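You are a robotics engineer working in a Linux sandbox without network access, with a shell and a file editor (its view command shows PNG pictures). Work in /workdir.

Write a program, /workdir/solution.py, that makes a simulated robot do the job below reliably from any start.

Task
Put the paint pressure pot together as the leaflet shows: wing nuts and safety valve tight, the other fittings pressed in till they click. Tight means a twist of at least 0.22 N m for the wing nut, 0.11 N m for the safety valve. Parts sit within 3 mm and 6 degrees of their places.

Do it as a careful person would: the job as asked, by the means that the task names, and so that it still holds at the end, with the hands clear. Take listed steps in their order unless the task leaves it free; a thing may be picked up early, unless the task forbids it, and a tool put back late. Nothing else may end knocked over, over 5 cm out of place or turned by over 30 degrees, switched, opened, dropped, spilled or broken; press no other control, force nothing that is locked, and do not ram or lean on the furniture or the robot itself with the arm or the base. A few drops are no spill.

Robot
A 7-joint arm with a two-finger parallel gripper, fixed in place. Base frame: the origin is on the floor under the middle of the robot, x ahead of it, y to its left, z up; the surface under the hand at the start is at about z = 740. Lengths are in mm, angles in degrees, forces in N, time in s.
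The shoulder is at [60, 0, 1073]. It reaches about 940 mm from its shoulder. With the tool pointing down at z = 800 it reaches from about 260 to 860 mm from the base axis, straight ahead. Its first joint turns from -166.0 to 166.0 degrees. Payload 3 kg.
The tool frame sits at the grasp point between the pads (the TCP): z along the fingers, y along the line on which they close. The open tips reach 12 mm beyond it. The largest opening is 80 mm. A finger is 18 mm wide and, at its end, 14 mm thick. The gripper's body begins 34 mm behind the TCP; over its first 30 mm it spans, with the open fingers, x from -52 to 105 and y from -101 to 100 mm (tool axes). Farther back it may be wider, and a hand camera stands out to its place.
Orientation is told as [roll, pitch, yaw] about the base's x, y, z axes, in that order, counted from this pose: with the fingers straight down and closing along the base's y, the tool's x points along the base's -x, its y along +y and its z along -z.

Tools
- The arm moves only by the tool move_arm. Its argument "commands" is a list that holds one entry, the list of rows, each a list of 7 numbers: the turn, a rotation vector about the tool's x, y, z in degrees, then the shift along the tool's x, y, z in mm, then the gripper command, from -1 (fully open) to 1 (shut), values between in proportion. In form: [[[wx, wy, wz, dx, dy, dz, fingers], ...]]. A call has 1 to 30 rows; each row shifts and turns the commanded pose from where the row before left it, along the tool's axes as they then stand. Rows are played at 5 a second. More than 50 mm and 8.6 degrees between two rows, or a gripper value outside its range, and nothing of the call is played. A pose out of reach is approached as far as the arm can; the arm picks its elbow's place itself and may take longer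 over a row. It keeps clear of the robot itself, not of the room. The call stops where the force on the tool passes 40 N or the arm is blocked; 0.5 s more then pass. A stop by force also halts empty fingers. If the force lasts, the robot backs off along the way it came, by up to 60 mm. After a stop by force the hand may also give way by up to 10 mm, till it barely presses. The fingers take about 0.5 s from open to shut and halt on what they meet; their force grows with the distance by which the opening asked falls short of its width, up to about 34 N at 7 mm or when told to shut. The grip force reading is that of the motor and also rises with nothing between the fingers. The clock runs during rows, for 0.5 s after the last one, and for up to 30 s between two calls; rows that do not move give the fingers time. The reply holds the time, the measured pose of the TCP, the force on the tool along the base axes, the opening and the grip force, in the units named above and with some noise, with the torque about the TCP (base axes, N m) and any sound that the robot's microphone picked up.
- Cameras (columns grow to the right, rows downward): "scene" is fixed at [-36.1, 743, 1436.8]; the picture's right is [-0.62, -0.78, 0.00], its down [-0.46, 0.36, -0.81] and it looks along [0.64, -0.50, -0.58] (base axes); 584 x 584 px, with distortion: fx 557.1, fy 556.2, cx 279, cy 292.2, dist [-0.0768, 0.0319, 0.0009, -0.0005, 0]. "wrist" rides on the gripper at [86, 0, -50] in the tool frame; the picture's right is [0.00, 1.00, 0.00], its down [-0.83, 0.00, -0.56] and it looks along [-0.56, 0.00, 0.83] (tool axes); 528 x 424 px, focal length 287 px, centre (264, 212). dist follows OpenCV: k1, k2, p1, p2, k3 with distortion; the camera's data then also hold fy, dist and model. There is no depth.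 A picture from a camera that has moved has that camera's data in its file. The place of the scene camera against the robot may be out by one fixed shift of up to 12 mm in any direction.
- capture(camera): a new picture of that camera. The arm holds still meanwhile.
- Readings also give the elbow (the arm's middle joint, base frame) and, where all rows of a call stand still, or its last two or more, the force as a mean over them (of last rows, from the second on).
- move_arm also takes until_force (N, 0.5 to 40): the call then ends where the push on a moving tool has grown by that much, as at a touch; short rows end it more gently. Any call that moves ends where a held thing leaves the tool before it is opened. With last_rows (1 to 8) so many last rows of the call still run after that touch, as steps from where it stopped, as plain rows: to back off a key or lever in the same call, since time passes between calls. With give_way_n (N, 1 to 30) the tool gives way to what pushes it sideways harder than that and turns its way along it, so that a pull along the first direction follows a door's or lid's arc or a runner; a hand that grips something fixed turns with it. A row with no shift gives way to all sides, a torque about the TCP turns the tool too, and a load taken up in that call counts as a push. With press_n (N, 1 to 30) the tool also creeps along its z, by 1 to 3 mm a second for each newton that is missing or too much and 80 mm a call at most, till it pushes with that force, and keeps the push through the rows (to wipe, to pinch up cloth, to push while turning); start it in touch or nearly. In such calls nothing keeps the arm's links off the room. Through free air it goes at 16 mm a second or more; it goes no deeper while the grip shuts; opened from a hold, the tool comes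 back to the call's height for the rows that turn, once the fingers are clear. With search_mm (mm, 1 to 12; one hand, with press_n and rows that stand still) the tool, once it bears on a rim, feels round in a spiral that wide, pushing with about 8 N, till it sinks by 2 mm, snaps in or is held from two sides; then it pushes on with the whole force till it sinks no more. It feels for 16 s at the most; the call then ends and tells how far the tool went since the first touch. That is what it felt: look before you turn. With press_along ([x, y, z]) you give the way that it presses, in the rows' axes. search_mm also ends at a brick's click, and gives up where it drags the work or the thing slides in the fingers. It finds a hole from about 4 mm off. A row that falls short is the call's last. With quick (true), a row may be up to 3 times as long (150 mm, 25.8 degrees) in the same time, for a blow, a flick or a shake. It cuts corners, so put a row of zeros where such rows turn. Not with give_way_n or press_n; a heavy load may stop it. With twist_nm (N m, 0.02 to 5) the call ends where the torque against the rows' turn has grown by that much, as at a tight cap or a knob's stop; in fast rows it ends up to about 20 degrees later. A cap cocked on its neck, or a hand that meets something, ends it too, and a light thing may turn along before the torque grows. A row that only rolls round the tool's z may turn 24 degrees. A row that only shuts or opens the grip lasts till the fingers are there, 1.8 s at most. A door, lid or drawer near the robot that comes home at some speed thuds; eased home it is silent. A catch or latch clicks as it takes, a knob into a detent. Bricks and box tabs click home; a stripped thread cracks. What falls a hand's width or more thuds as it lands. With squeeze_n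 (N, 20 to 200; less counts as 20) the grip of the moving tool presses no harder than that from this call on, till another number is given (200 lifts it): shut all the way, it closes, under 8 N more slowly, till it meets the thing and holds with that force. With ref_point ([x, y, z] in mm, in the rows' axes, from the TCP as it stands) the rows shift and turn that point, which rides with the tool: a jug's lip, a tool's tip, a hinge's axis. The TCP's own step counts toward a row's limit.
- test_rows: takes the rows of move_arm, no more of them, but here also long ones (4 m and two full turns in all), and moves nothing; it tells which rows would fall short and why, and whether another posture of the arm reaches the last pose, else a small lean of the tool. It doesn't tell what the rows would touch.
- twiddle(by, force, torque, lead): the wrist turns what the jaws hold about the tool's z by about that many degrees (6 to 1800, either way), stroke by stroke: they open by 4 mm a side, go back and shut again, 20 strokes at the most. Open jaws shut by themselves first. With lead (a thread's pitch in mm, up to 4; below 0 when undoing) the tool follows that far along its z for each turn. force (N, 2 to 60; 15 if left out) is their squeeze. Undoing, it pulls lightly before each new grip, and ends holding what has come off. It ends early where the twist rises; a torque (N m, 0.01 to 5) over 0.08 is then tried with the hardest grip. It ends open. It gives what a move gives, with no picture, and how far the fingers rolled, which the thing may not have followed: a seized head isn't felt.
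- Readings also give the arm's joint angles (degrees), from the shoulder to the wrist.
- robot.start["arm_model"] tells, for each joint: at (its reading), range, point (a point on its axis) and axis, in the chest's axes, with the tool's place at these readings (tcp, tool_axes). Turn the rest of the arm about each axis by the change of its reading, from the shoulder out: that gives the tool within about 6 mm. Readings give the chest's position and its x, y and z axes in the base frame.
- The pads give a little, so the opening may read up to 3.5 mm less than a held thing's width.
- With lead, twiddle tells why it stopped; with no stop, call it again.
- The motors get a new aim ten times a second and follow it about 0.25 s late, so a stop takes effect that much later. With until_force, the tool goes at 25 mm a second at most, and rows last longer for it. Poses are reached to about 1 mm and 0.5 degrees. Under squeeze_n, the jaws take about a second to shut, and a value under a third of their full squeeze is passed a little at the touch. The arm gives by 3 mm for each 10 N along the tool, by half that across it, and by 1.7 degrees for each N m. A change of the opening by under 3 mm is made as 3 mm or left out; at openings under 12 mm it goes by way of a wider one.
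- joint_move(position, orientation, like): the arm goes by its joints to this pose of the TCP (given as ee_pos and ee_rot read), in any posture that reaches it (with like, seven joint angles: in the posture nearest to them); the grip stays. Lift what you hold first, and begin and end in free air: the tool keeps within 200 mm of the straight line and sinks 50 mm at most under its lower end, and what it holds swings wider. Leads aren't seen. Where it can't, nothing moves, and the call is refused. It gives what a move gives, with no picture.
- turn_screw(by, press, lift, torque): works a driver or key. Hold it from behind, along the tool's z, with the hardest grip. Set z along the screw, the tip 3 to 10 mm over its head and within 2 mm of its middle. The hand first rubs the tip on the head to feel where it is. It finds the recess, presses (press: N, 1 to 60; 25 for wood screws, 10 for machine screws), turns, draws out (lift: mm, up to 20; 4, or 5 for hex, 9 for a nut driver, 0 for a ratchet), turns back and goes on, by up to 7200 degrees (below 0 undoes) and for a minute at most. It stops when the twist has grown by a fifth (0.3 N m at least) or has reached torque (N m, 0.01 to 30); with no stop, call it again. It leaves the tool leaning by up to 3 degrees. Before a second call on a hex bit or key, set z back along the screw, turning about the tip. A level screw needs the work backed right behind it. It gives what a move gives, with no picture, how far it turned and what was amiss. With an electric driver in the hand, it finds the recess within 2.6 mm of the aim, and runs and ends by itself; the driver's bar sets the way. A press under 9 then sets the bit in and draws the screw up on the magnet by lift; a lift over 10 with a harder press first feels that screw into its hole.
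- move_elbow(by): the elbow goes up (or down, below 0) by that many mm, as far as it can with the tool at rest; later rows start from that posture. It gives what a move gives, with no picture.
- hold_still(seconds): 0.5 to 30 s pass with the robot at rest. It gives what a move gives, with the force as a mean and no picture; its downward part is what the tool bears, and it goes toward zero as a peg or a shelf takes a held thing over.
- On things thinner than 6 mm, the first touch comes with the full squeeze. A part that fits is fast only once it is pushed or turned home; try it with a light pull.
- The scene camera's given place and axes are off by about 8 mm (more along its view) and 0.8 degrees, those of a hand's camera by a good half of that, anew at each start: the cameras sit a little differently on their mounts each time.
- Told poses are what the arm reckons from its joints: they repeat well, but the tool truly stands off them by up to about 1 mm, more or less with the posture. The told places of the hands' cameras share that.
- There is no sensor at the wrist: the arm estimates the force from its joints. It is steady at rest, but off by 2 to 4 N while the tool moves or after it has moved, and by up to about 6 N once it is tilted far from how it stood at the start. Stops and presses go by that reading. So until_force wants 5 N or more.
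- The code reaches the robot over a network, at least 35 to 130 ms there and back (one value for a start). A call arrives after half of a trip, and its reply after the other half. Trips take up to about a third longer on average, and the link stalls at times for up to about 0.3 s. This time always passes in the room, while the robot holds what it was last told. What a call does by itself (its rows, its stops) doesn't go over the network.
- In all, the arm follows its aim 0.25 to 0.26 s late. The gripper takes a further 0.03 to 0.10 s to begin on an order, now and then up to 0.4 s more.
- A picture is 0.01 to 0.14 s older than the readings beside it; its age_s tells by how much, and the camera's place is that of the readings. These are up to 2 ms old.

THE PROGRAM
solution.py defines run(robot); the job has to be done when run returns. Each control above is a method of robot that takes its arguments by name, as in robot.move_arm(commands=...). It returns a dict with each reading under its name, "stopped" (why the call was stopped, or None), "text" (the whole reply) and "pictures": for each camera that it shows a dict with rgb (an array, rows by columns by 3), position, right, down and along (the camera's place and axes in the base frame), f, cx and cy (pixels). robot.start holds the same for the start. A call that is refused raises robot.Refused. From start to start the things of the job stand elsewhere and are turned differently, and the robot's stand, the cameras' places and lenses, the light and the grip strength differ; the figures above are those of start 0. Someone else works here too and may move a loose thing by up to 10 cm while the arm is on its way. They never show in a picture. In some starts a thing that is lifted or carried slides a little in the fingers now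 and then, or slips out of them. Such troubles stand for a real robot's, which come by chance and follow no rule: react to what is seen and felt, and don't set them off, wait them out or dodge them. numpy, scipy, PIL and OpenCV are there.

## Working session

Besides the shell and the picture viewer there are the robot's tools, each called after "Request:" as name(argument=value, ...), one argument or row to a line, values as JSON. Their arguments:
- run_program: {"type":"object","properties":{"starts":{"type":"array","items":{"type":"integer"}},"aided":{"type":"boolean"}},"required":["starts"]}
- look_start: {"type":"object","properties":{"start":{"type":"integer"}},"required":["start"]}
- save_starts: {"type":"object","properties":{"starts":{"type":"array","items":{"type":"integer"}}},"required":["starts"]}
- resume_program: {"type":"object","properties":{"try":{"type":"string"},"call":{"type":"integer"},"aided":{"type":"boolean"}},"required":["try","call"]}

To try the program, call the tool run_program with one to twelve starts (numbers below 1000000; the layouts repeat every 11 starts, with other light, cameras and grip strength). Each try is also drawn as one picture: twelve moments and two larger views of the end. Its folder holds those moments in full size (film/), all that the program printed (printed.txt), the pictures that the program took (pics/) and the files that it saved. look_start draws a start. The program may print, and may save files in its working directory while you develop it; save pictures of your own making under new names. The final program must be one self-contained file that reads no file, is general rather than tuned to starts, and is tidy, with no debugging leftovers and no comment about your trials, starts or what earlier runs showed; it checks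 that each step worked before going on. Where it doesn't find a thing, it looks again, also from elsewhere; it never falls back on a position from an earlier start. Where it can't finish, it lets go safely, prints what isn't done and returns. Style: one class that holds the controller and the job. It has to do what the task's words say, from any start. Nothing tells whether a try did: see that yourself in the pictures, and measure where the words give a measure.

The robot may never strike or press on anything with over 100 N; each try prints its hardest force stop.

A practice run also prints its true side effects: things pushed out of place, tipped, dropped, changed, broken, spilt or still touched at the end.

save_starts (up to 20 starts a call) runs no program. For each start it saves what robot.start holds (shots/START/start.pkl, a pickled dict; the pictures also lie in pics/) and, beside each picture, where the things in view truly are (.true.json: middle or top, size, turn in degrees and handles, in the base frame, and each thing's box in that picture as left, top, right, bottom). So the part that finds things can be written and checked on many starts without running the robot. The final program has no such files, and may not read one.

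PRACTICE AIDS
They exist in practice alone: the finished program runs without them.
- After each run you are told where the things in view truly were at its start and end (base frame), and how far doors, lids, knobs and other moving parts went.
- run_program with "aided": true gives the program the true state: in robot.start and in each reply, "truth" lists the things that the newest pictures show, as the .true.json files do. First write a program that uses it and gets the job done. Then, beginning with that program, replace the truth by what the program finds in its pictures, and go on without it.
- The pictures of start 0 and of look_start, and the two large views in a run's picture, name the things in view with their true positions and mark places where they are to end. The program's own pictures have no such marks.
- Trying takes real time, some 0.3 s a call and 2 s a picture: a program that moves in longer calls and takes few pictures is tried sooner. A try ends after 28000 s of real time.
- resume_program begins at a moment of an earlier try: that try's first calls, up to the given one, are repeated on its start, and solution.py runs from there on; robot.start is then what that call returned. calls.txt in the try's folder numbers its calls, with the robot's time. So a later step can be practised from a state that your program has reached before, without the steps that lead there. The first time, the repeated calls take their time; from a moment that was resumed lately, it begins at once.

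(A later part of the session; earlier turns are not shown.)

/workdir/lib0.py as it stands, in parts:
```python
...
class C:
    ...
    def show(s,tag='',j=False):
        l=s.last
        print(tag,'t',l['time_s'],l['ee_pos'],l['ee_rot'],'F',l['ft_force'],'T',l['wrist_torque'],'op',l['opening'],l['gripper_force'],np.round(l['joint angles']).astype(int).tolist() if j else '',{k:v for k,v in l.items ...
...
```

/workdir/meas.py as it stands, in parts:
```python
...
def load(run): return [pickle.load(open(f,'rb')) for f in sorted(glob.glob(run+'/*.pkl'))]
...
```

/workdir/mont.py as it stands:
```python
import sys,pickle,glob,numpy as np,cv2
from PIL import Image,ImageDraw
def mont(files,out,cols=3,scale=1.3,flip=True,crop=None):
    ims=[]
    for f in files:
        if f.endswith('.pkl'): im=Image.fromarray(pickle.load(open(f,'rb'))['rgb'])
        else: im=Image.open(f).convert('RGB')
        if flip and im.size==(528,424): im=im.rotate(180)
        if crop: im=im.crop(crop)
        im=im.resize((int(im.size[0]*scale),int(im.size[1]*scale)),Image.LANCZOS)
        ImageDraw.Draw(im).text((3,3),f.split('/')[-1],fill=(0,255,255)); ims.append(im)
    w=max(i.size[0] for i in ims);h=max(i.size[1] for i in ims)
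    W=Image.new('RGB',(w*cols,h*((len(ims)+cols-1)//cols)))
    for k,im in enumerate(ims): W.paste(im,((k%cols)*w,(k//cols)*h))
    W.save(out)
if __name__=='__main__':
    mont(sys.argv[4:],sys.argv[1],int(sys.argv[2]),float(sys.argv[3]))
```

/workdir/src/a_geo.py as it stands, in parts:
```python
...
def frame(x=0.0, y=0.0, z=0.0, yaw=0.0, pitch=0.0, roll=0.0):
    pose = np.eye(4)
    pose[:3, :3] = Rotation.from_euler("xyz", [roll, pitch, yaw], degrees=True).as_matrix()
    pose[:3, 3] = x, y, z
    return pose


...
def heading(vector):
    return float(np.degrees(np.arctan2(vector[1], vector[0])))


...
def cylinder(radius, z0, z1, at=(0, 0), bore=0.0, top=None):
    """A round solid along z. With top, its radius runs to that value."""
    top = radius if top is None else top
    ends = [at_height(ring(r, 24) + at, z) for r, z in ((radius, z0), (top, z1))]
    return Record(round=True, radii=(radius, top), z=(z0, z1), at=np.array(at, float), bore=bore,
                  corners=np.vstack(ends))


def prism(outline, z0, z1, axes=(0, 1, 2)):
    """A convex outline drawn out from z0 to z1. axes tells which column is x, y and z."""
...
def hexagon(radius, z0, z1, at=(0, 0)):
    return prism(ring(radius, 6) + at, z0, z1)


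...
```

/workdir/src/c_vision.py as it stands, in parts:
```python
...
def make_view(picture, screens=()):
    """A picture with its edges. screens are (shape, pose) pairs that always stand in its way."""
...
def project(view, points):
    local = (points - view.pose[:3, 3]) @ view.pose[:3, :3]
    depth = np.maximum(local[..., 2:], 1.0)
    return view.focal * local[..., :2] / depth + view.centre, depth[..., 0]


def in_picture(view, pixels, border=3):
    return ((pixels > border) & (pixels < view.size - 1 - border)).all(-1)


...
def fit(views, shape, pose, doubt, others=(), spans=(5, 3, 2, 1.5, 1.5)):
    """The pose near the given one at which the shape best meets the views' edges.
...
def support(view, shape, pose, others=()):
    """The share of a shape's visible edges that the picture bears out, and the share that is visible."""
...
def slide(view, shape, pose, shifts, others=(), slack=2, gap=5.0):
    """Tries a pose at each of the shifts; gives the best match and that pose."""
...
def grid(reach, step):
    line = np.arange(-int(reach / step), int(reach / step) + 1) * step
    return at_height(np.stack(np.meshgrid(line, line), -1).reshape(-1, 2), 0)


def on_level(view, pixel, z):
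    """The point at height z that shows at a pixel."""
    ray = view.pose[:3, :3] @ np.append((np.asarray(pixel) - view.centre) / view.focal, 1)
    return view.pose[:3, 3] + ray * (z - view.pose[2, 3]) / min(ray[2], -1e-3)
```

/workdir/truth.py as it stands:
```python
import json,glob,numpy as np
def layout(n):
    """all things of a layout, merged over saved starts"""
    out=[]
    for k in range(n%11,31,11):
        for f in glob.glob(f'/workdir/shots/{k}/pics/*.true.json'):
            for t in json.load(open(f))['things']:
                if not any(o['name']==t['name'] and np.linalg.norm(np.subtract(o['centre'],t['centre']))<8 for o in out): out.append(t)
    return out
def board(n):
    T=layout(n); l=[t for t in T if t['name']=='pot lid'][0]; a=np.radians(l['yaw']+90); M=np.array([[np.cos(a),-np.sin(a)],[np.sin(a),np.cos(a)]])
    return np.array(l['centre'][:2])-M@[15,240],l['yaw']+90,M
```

View /tmp/m.png

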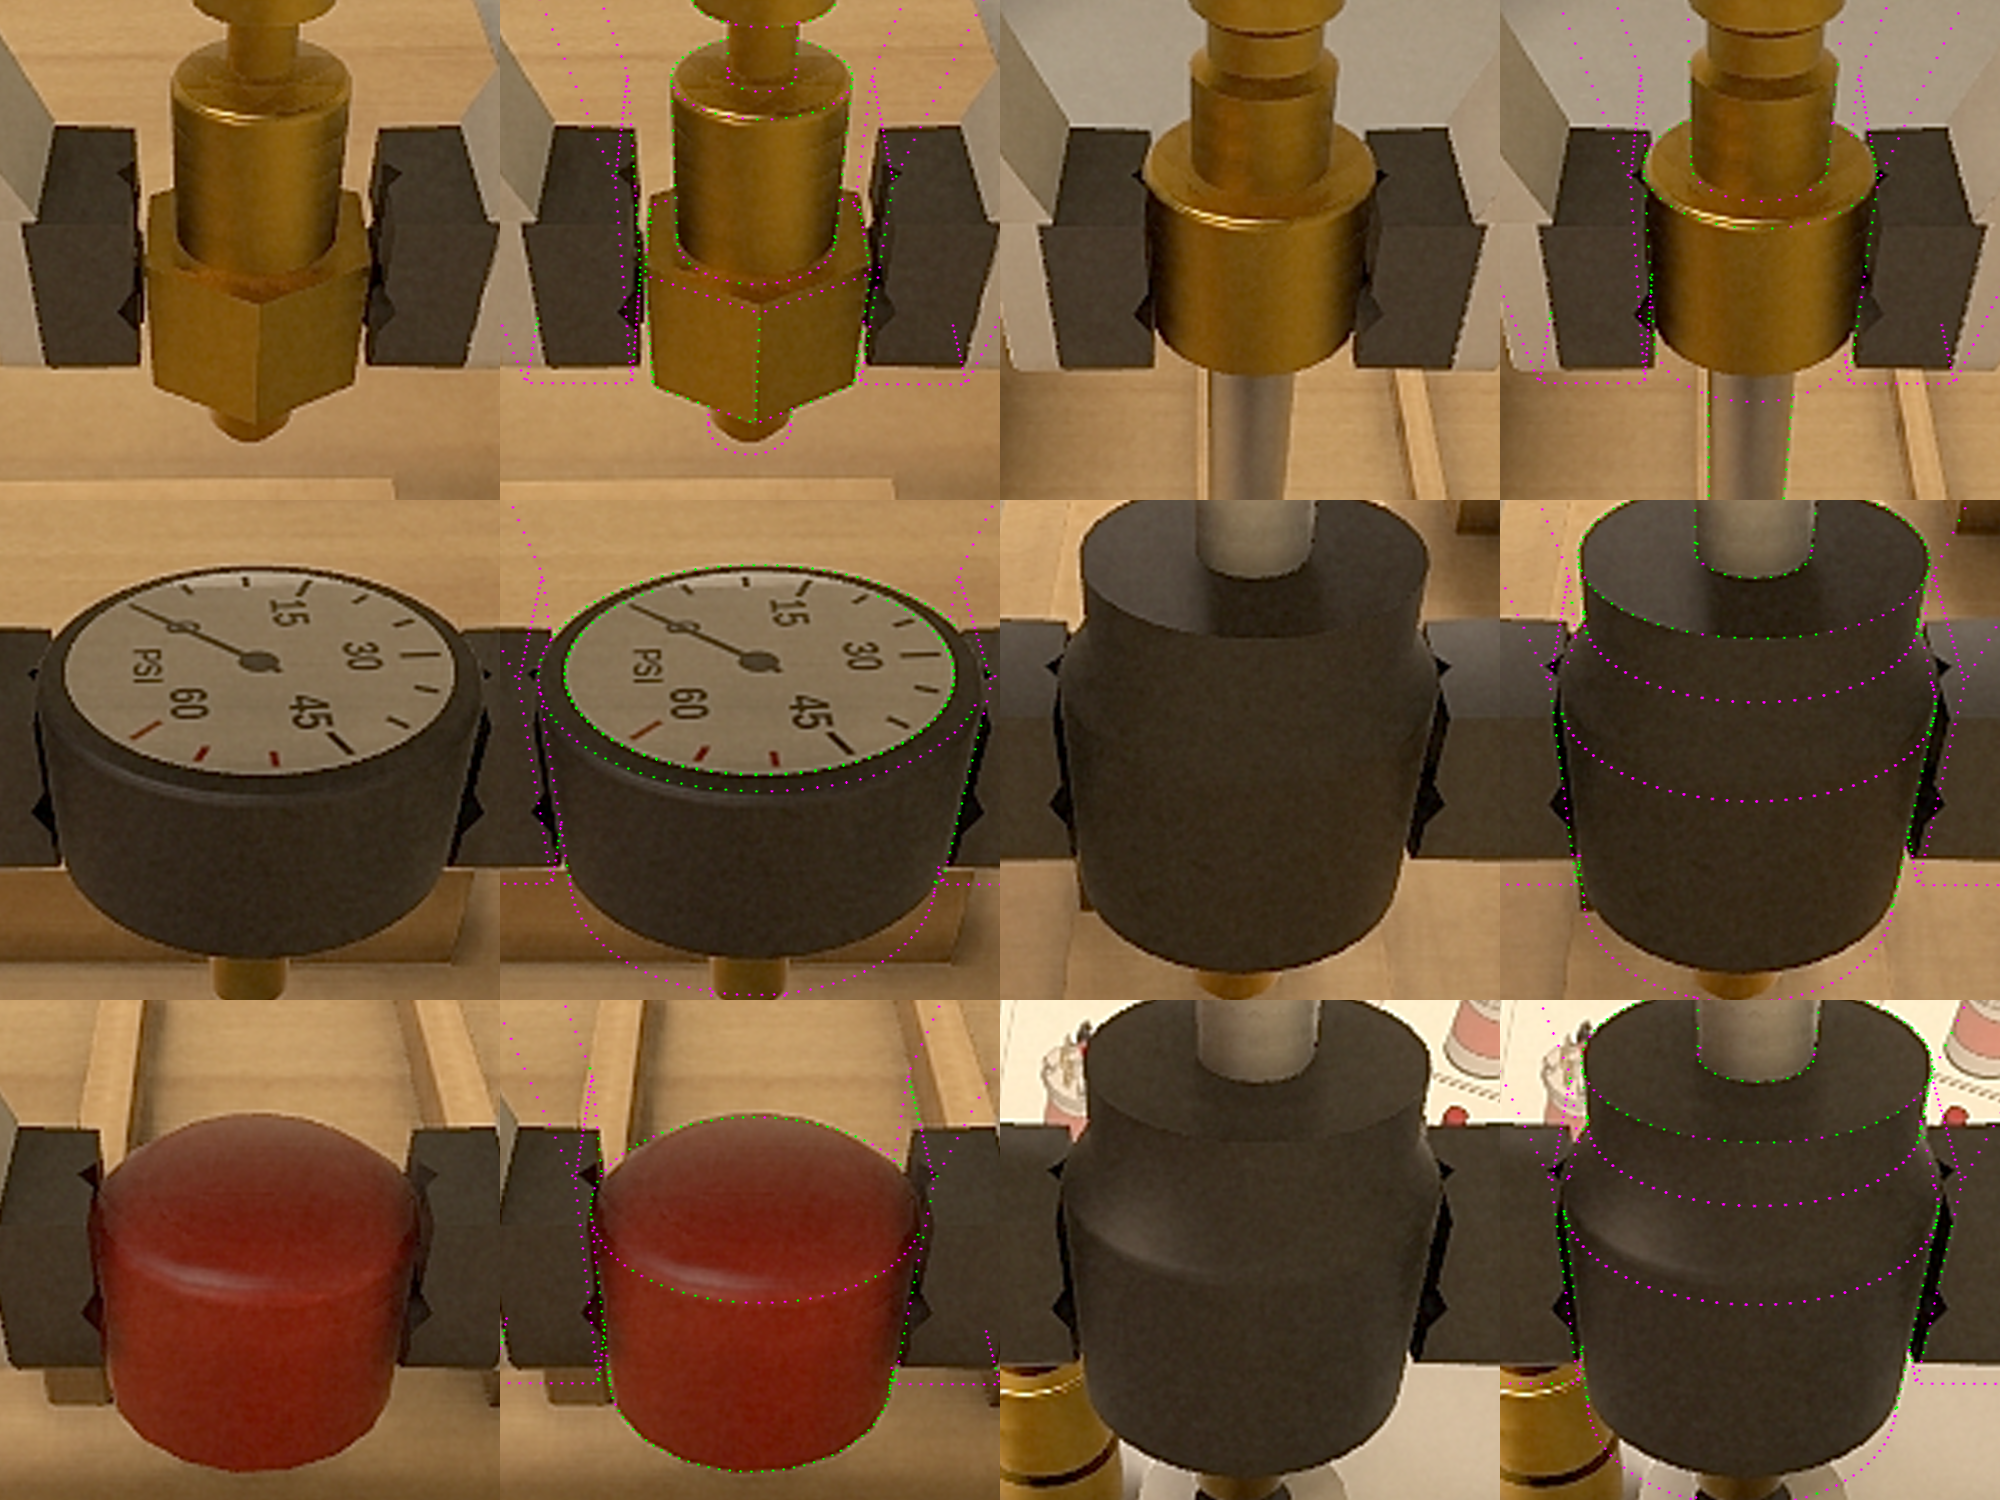

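```bash
cd /workdir; cat > src/b_parts.py <<'EOF'


# ---------------------------------------------------------------- the parts, from their bases up

STUDS = [(-58.7, 58.7), (58.7, -58.7), (-58.7, -58.7), (58.7, 58.7)]
WING = np.array([(8.3, 2.5), (17, 6.5), (21, 15), (20, 22.3), (13, 22.3), (8.3, 13)])

SHAPES = {
    "pot": [cylinder(63.5, 0, 133, bore=60), cylinder(95, 124, 130), *(cylinder(4, 130, 157, at) for at in STUDS)],
    "liner": [cylinder(56.5, 0, 122, bore=53.5)],
    "gasket": [cylinder(76.3, 0, 5, bore=64.2)],
    "lid": [cylinder(95, 0, 6), cylinder(14, 6, 36, bore=6.4), cylinder(11, 6, 24, (0, -50), bore=5.4),
            cylinder(12, 6, 18, (0, 46), bore=5.6), hexagon(11.5, 6, 19, (-50, 0)), cylinder(5.5, 18.9, 19, (-50, 0)),
            *(cylinder(4.8, 5.9, 6, at) for at in STUDS)],
    "nut": [cylinder(8.5, 0, 13, bore=4.1), prism(WING, -2, 2, (0, 2, 1)), prism(WING * (-1, 1), -2, 2, (0, 2, 1))],
    "valve": [cylinder(5, 2, 11), hexagon(12.7, 11, 25), cylinder(8, 25, 39), cylinder(3, 39, 45), cylinder(6, 45, 48)],
    "tube": [cylinder(5, 0, 134), cylinder(11, 134, 150), cylinder(6.5, 150, 171)],
    "gauge": [cylinder(5, 0, 25), cylinder(21, 25, 42), cylinder(18.5, 41.9, 42)],
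    "regulator": [cylinder(6, 0, 18), cylinder(18, 18, 39), cylinder(15, 39, 50), cylinder(5, 50, 62)],
    "knob": [cylinder(16, 0, 20)],
    "board": [box(-215, 145, -450, 450, -12, 0), box(-175, -125, -195, -145, 0, 60), box(-175, -125, -395, -200, 0, 20)],
}
SHAPES["pot"][1].bore = 63.3
BOARD_HEIGHT = 752.0
BENCH = [*SHAPES["board"], *SHAPES["pot"], cylinder(95, 12, 18, (15, 240)), cylinder(76.3, 12, 17, (40, -200), 64.2)]
EOF
cat >> src/c_vision.py <<'EOF'


def redness(rgb):
    rgb = rgb.astype(np.float32) + 4
    return rgb[..., 0] / rgb[..., 1]


def find_bench(view, shoulder):
    """The board's pose from a wide view, starting from the pot's red band; None if it doesn't show."""
    red = (redness(cv2.GaussianBlur(view.rgb, (0, 0), 1.5)) > 2.2).astype(np.uint8)
    _, _, stats, middles = cv2.connectedComponentsWithStats(red)
    tries = []
    for blob in 1 + np.argsort(-stats[1:, cv2.CC_STAT_AREA])[:4]:
        spot = on_level(view, middles[blob], BOARD_HEIGHT + 60)
        away = (spot - view.pose[:3, 3]) * (1, 1, 0)
        spot = spot + 45 * away / norm(away)
        if 300 < norm((spot - shoulder)[:2]) < 1000:
            for yaw in heading(spot - shoulder) + np.arange(-75, 76, 3):
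                tries.append(slide(view, BENCH, frame(*spot[:2], BOARD_HEIGHT, yaw), grid(66, 6), slack=3, gap=8))
    fits = [fit([view], BENCH, pose, (15, 15, 1, 3), spans=(8, 5, 3, 2, 2))
            for _, pose in sorted(tries, key=lambda t: -t[0])[:3]]
    scores = [support(view, BENCH, pose)[0] for pose in fits]
    print(scores)
    if not fits or max(scores) < 0.3:
        return None
    pose = fits[int(np.argmax(scores))]
    return frame(*pose[:2, 3], BOARD_HEIGHT, heading(pose[:3, 0]))
EOF
cat > t3.py <<'EOF'
from dv import *
import truth,time
for n in range(31):
    s=pickle.load(open(f'shots/{n}/start.pkl','rb')); v=make_view(s['pictures']['scene']); t=time.time()
    B=find_bench(v,np.array([60,0,1073.])); c,yw,_=truth.board(n)
    print(n,None if B is None else ((B[:2,3]-c).round(),round(heading(B[:3,0])-yw,1)),round(time.time()-t,1),round(v.faint,2))
EOF
python3 t3.py
```

```text
[0.6986063198882625, 0.6987365207093078, 0.6986236753046946]
0 (array([ 9., 11.]), 0.9) 1.1 0.2
[0.7677732426704684, 0.7679720144621578, 0.7674981060092828]
1 (array([ 17., -11.]), 0.1) 1.0 0.12
[0.6700384194968471, 0.6700737057405247, 0.6702706394254172]
2 (array([ -9., -14.]), -0.7) 1.6 0.28
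[0.7158947450980971, 0.7159812680500434, 0.4339657173492241]
3 (array([-5.,  3.]), 0.1) 1.6 0.16
[0.665701686431255, 0.6653586139337434, 0.6657696518747879]
4 (array([ 21., -24.]), 0.5) 1.0 0.22
[0.7147253654657181, 0.7140438860844089, 0.7151205035921782]
5 (array([-13.,   6.]), 0.3) 1.1 0.14
[0.6425509342505186, 0.6424374461856608, 0.6423539817248973]
6 (array([-12.,   6.]), 0.5) 1.5 0.2
[0.7261717368113682, 0.7255163382493661, 0.7250511712067191]
7 (array([ 5., -4.]), 0.5) 1.5 0.14
[0.6678189319291519, 0.6801321538071008, 0.6775624071949327]
8 (array([-8., -2.]), -0.1) 1.7 0.15
[0.7225623552385525, 0.722922255505642, 0.7226134399070437]
9 (array([-1., -7.]), -0.2) 1.5 0.15
[0.7217055408103732, 0.7218588136228765, 0.721643844397433]
10 (array([11., 10.]), 0.4) 0.8 0.17
[0.2549266407304373, 0.16575354926657632, 0.16651098882051793]
11 None 0.5 0.24
[0.6677154802077097, 0.6677286621119377, 0.6672635076535688]
12 (array([ -9., -17.]), 0.2) 1.3 0.19
[0.5504773342311494, 0.5491885765445738, 0.34762293349050366]
13 (array([-12.,   1.]), -0.2) 1.0 0.24
[0.6395806785310433, 0.6392747226256286, 0.6447721023991617]
14 (array([ 39., -29.]), 0.5) 1.1 0.25
[0.711549195798729, 0.7111239251675805, 0.711053070450364]
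15 (array([36., 18.]), 0.5) 1.1 0.23
[0.7213135876121394, 0.7210622867723182, 0.7253435634976924]
16 (array([-5.,  3.]), -0.5) 1.6 0.14
[]
17 None 0.0 0.18
[0.5624765966300174, 0.5628309320169872, 0.5628669070725689]
18 (array([-13.,  -4.]), -0.3) 1.7 0.22
[0.7458118199914092, 0.7457189725117245, 0.7459185324526454]
19 (array([7., 8.]), 0.6) 1.6 0.18
[0.6831205945123795, 0.6840821048566718, 0.39743382733282273]
20 (array([  7., -18.]), -0.1) 1.7 0.17
[0.7400497556881224, 0.7397967704547241, 0.7397936412731422]
21 (array([-6., -0.]), -0.7) 1.7 0.15
[0.6890991619627578, 0.6892043540769219, 0.6891752478857418]
22 (array([  5., -11.]), -0.2) 1.2 0.24
[0.7184889585875183, 0.7184706667895089, 0.42910547487200923]
23 (array([8., 1.]), 0.2) 1.0 0.12
[0.6750623006252403, 0.6750662963802786, 0.6748689451996214]
24 (array([10.,  7.]), 0.7) 1.0 0.23
[0.663236817385766, 0.6633035743909009, 0.6635172427906176]
25 (array([ 15., -11.]), -0.1) 1.1 0.19
[0.6868832494803376, 0.6864959158703193, 0.6754268264114661]
26 (array([-5.,  4.]), -0.4) 1.1 0.23
[0.09549046187708467, 0.10090107242394672, 0.08418953239136283]
27 None 0.8 0.19
[0.751063554457292, 0.7522306813093617, 0.7519214379165167]
28 (array([  9., -14.]), 0.5) 1.8 0.15
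[0.6973027932510538, 0.6974515974289316, 0.697434184796468]
29 (array([ -0., -13.]), -0.3) 1.7 0.16
[0.7333400525364222, 0.7328539054025925, 0.7331153721312336]
30 (array([ 4., 15.]), -0.4) 1.7 0.17
```

```bash
cd /workdir; python3 mont.py /tmp/m.png 3 1.1 shots/{11,17,27,14,15,18}/pics/000_scene.png; python3 mont.py /tmp/m2.png 5 0.75 shots/{1,2,3,4,5,6,7,8,9,10,11,12,13,14,15,16,17,18,19,20}/pics/000_wrist.png
```

```text
(no output)
```

View /tmp/m.png

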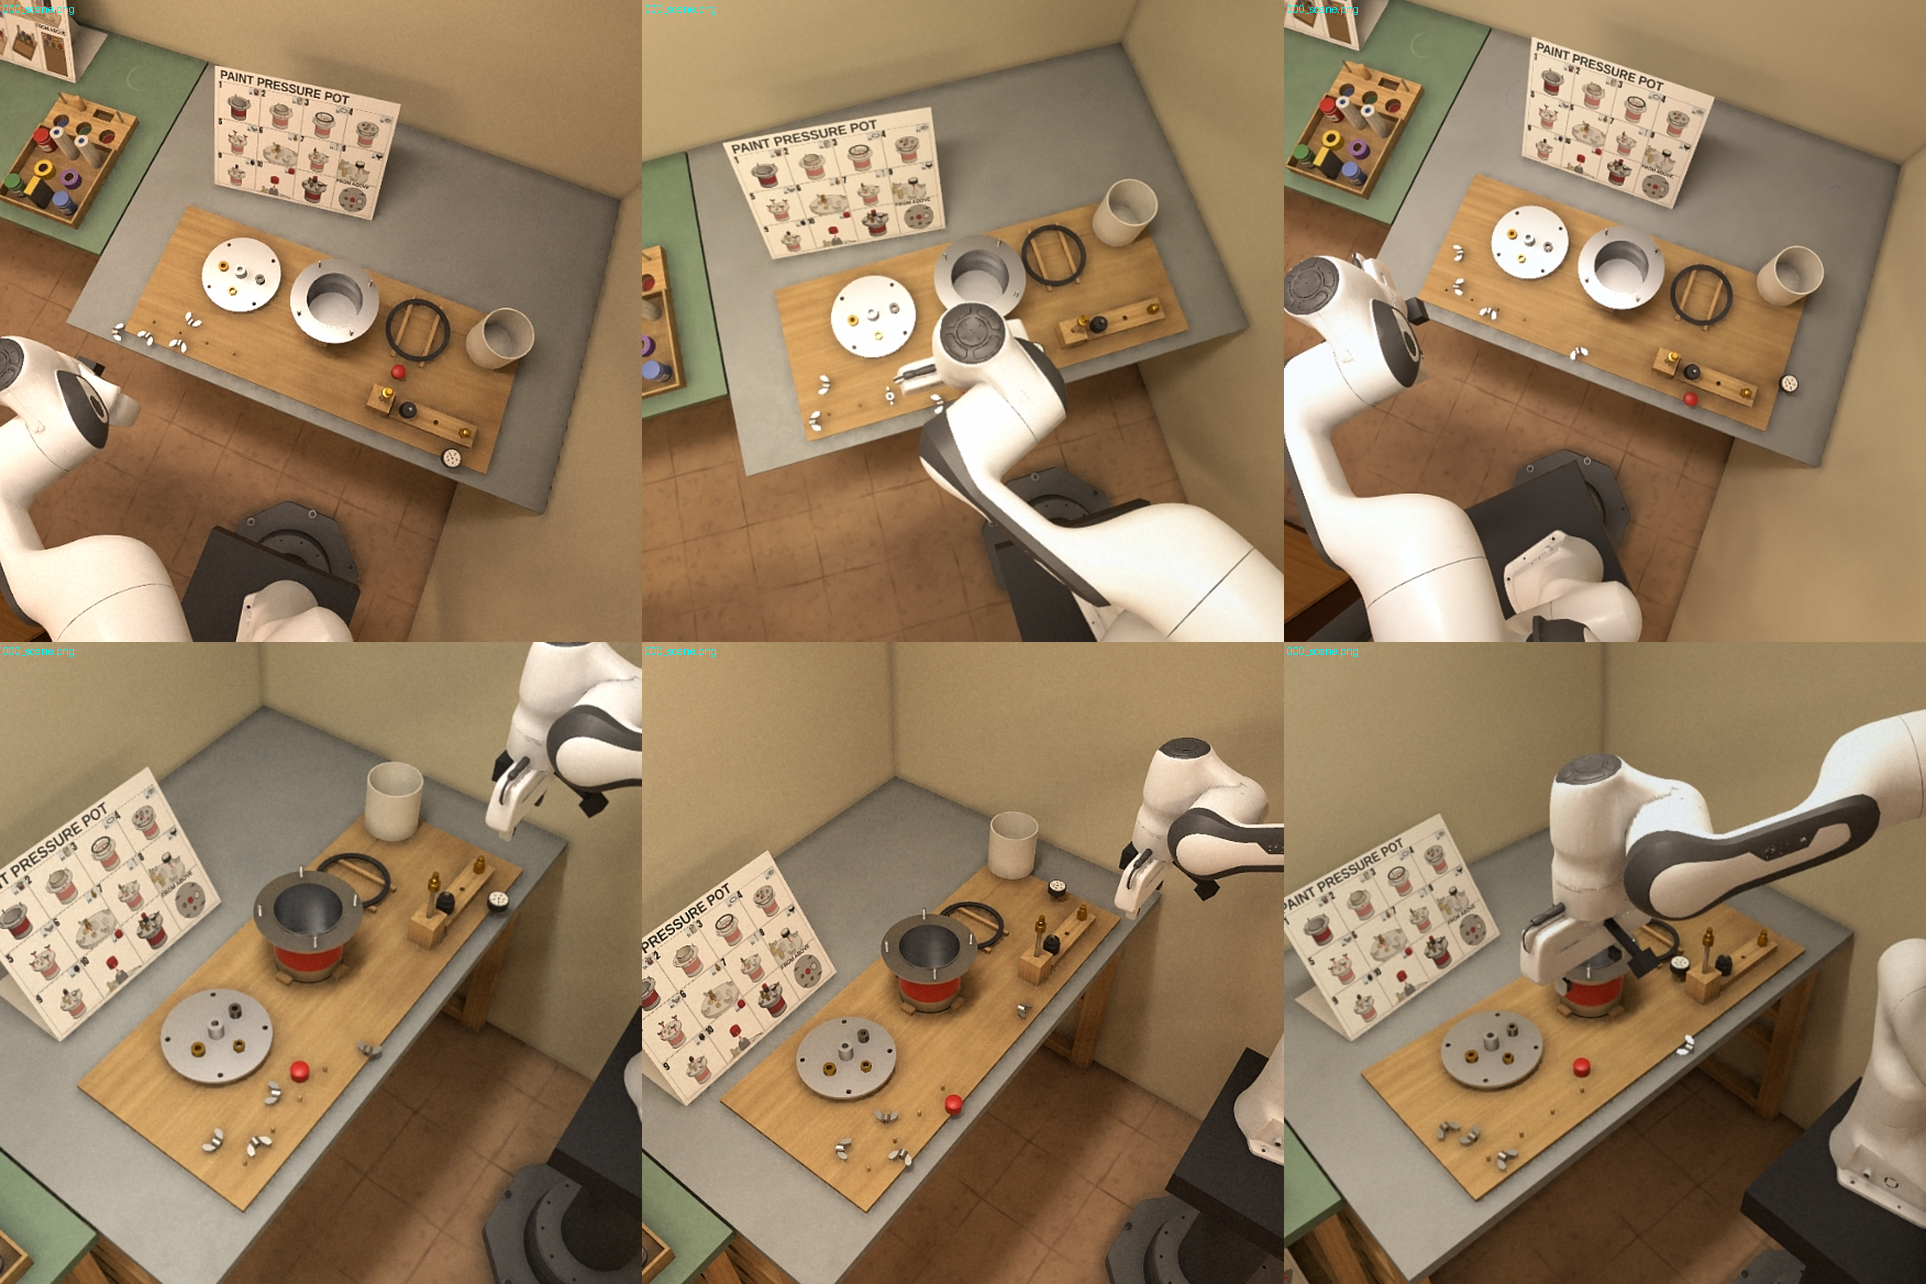

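```bash
cd /workdir; python3 - <<'EOF'
s=open('src/c_vision.py').read()
i=s.index('def find_bench')
s=s[:i]+'''def find_bench(view, shoulder):
    """The board's pose from a wide view of the room, or None if the board doesn't show."""
    tries = []
    for spot in grid(900, 210) + (*shoulder[:2], BOARD_HEIGHT):
        if 350 < norm((spot - shoulder)[:2]) < 1000 and in_picture(view, project(view, spot)[0]):
            for yaw in heading(spot - shoulder) + np.arange(-72, 73, 4):
                tries.append(slide(view, BENCH, frame(*spot, yaw), grid(100, 10), slack=4, gap=12))
    fits = [fit([view], BENCH, pose, (15, 15, 1, 3), spans=(10, 8, 5, 3, 2, 2))
            for _, pose in sorted(tries, key=lambda t: -t[0])[:8]]
    scores = [support(view, BENCH, pose)[0] for pose in fits]
    print(np.round(scores,2))
    if not fits or max(scores) < 0.4:
        return None
    pose = fits[int(np.argmax(scores))]
    return frame(*pose[:2, 3], BOARD_HEIGHT, heading(pose[:3, 0]))
'''
open('src/c_vision.py','w').write(s)
EOF
python3 t3.py | paste - -
```

```text
[0.7  0.7  0.44 0.7  0.28 0.28 0.25 0.37]	0 (array([ 9., 11.]), 0.9) 6.1 0.2
[0.77 0.77 0.77 0.77 0.77 0.33 0.34 0.36]	1 (array([ 17., -11.]), 0.1) 6.5 0.12
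[0.67 0.67 0.67 0.26 0.23 0.24 0.15 0.22]	2 (array([ -9., -14.]), -0.7) 5.0 0.28
[0.72 0.72 0.6  0.49 0.27 0.19 0.24 0.21]	3 (array([-5.,  3.]), 0.1) 6.5 0.16
[0.67 0.67 0.67 0.67 0.56 0.67 0.67 0.47]	4 (array([ 21., -23.]), 0.6) 7.3 0.22
[0.71 0.72 0.73 0.31 0.31 0.26 0.29 0.25]	5 (array([-15.,   6.]), 0.2) 7.1 0.14
[0.64 0.64 0.64 0.64 0.64 0.3  0.22 0.29]	6 (array([-12.,   6.]), 0.5) 6.3 0.2
[0.73 0.54 0.73 0.73 0.73 0.35 0.34 0.35]	7 (array([ 5., -4.]), 0.5) 7.6 0.14
[0.67 0.67 0.64 0.29 0.67 0.28 0.27 0.23]	8 (array([-7., -2.]), -0.2) 7.5 0.15
[0.72 0.72 0.34 0.72 0.34 0.6  0.31 0.25]	9 (array([-1., -7.]), -0.2) 7.5 0.15
[0.72 0.72 0.72 0.72 0.72 0.4  0.3  0.3 ]	10 (array([11., 10.]), 0.4) 6.2 0.17
[0.69 0.69 0.36 0.4  0.29 0.31 0.17 0.3 ]	11 (array([19.,  7.]), 0.6) 6.7 0.24
[0.67 0.67 0.67 0.31 0.28 0.67 0.67 0.26]	12 (array([ -9., -17.]), 0.2) 6.3 0.19
[0.55 0.41 0.55 0.27 0.31 0.21 0.23 0.18]	13 (array([-12.,   1.]), -0.2) 7.2 0.24
[0.64 0.64 0.64 0.64 0.66 0.21 0.24 0.23]	14 (array([ 38., -28.]), 0.6) 6.3 0.25
[0.71 0.71 0.71 0.71 0.54 0.47 0.71 0.33]	15 (array([36., 18.]), 0.5) 6.7 0.23
[0.72 0.72 0.72 0.32 0.34 0.28 0.23 0.23]	16 (array([-5.,  2.]), -0.5) 7.5 0.14
[0.67 0.67 0.67 0.67 0.23 0.67 0.23 0.23]	17 (array([ 5., -1.]), 0.3) 6.6 0.18
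[0.56 0.56 0.56 0.26 0.56 0.23 0.25 0.23]	18 (array([-13.,  -3.]), -0.3) 6.8 0.22
[0.75 0.75 0.75 0.75 0.75 0.32 0.75 0.4 ]	19 (array([7., 8.]), 0.6) 8.5 0.18
[0.68 0.68 0.4  0.33 0.35 0.3  0.25 0.22]	20 (array([  7., -19.]), -0.1) 8.1 0.17
[0.74 0.74 0.74 0.74 0.74 0.74 0.74 0.74]	21 (array([-6., -0.]), -0.7) 6.2 0.15
[0.69 0.69 0.69 0.33 0.69 0.26 0.27 0.69]	22 (array([  5., -11.]), -0.2) 7.7 0.24
[0.72 0.72 0.7  0.72 0.72 0.33 0.34 0.31]	23 (array([8., 1.]), 0.2) 9.0 0.12
[0.68 0.68 0.47 0.28 0.34 0.25 0.18 0.26]	24 (array([10.,  7.]), 0.7) 8.1 0.23
[0.66 0.66 0.66 0.29 0.34 0.23 0.26 0.24]	25 (array([ 15., -11.]), -0.1) 7.3 0.19
[0.69 0.69 0.69 0.28 0.29 0.33 0.24 0.17]	26 (array([-6.,  4.]), -0.5) 5.9 0.23
[0.73 0.73 0.73 0.32 0.34 0.19 0.37 0.26]	27 (array([18.,  1.]), -0.3) 8.0 0.19
[0.75 0.75 0.52 0.34 0.21 0.25 0.53 0.44]	28 (array([  9., -14.]), 0.5) 8.7 0.15
[0.7  0.7  0.7  0.33 0.7  0.62 0.31 0.24]	29 (array([ -0., -13.]), -0.3) 7.5 0.16
[0.73 0.73 0.73 0.73 0.73 0.73 0.61 0.29]	30 (array([ 4., 15.]), -0.4) 7.2 0.17
```

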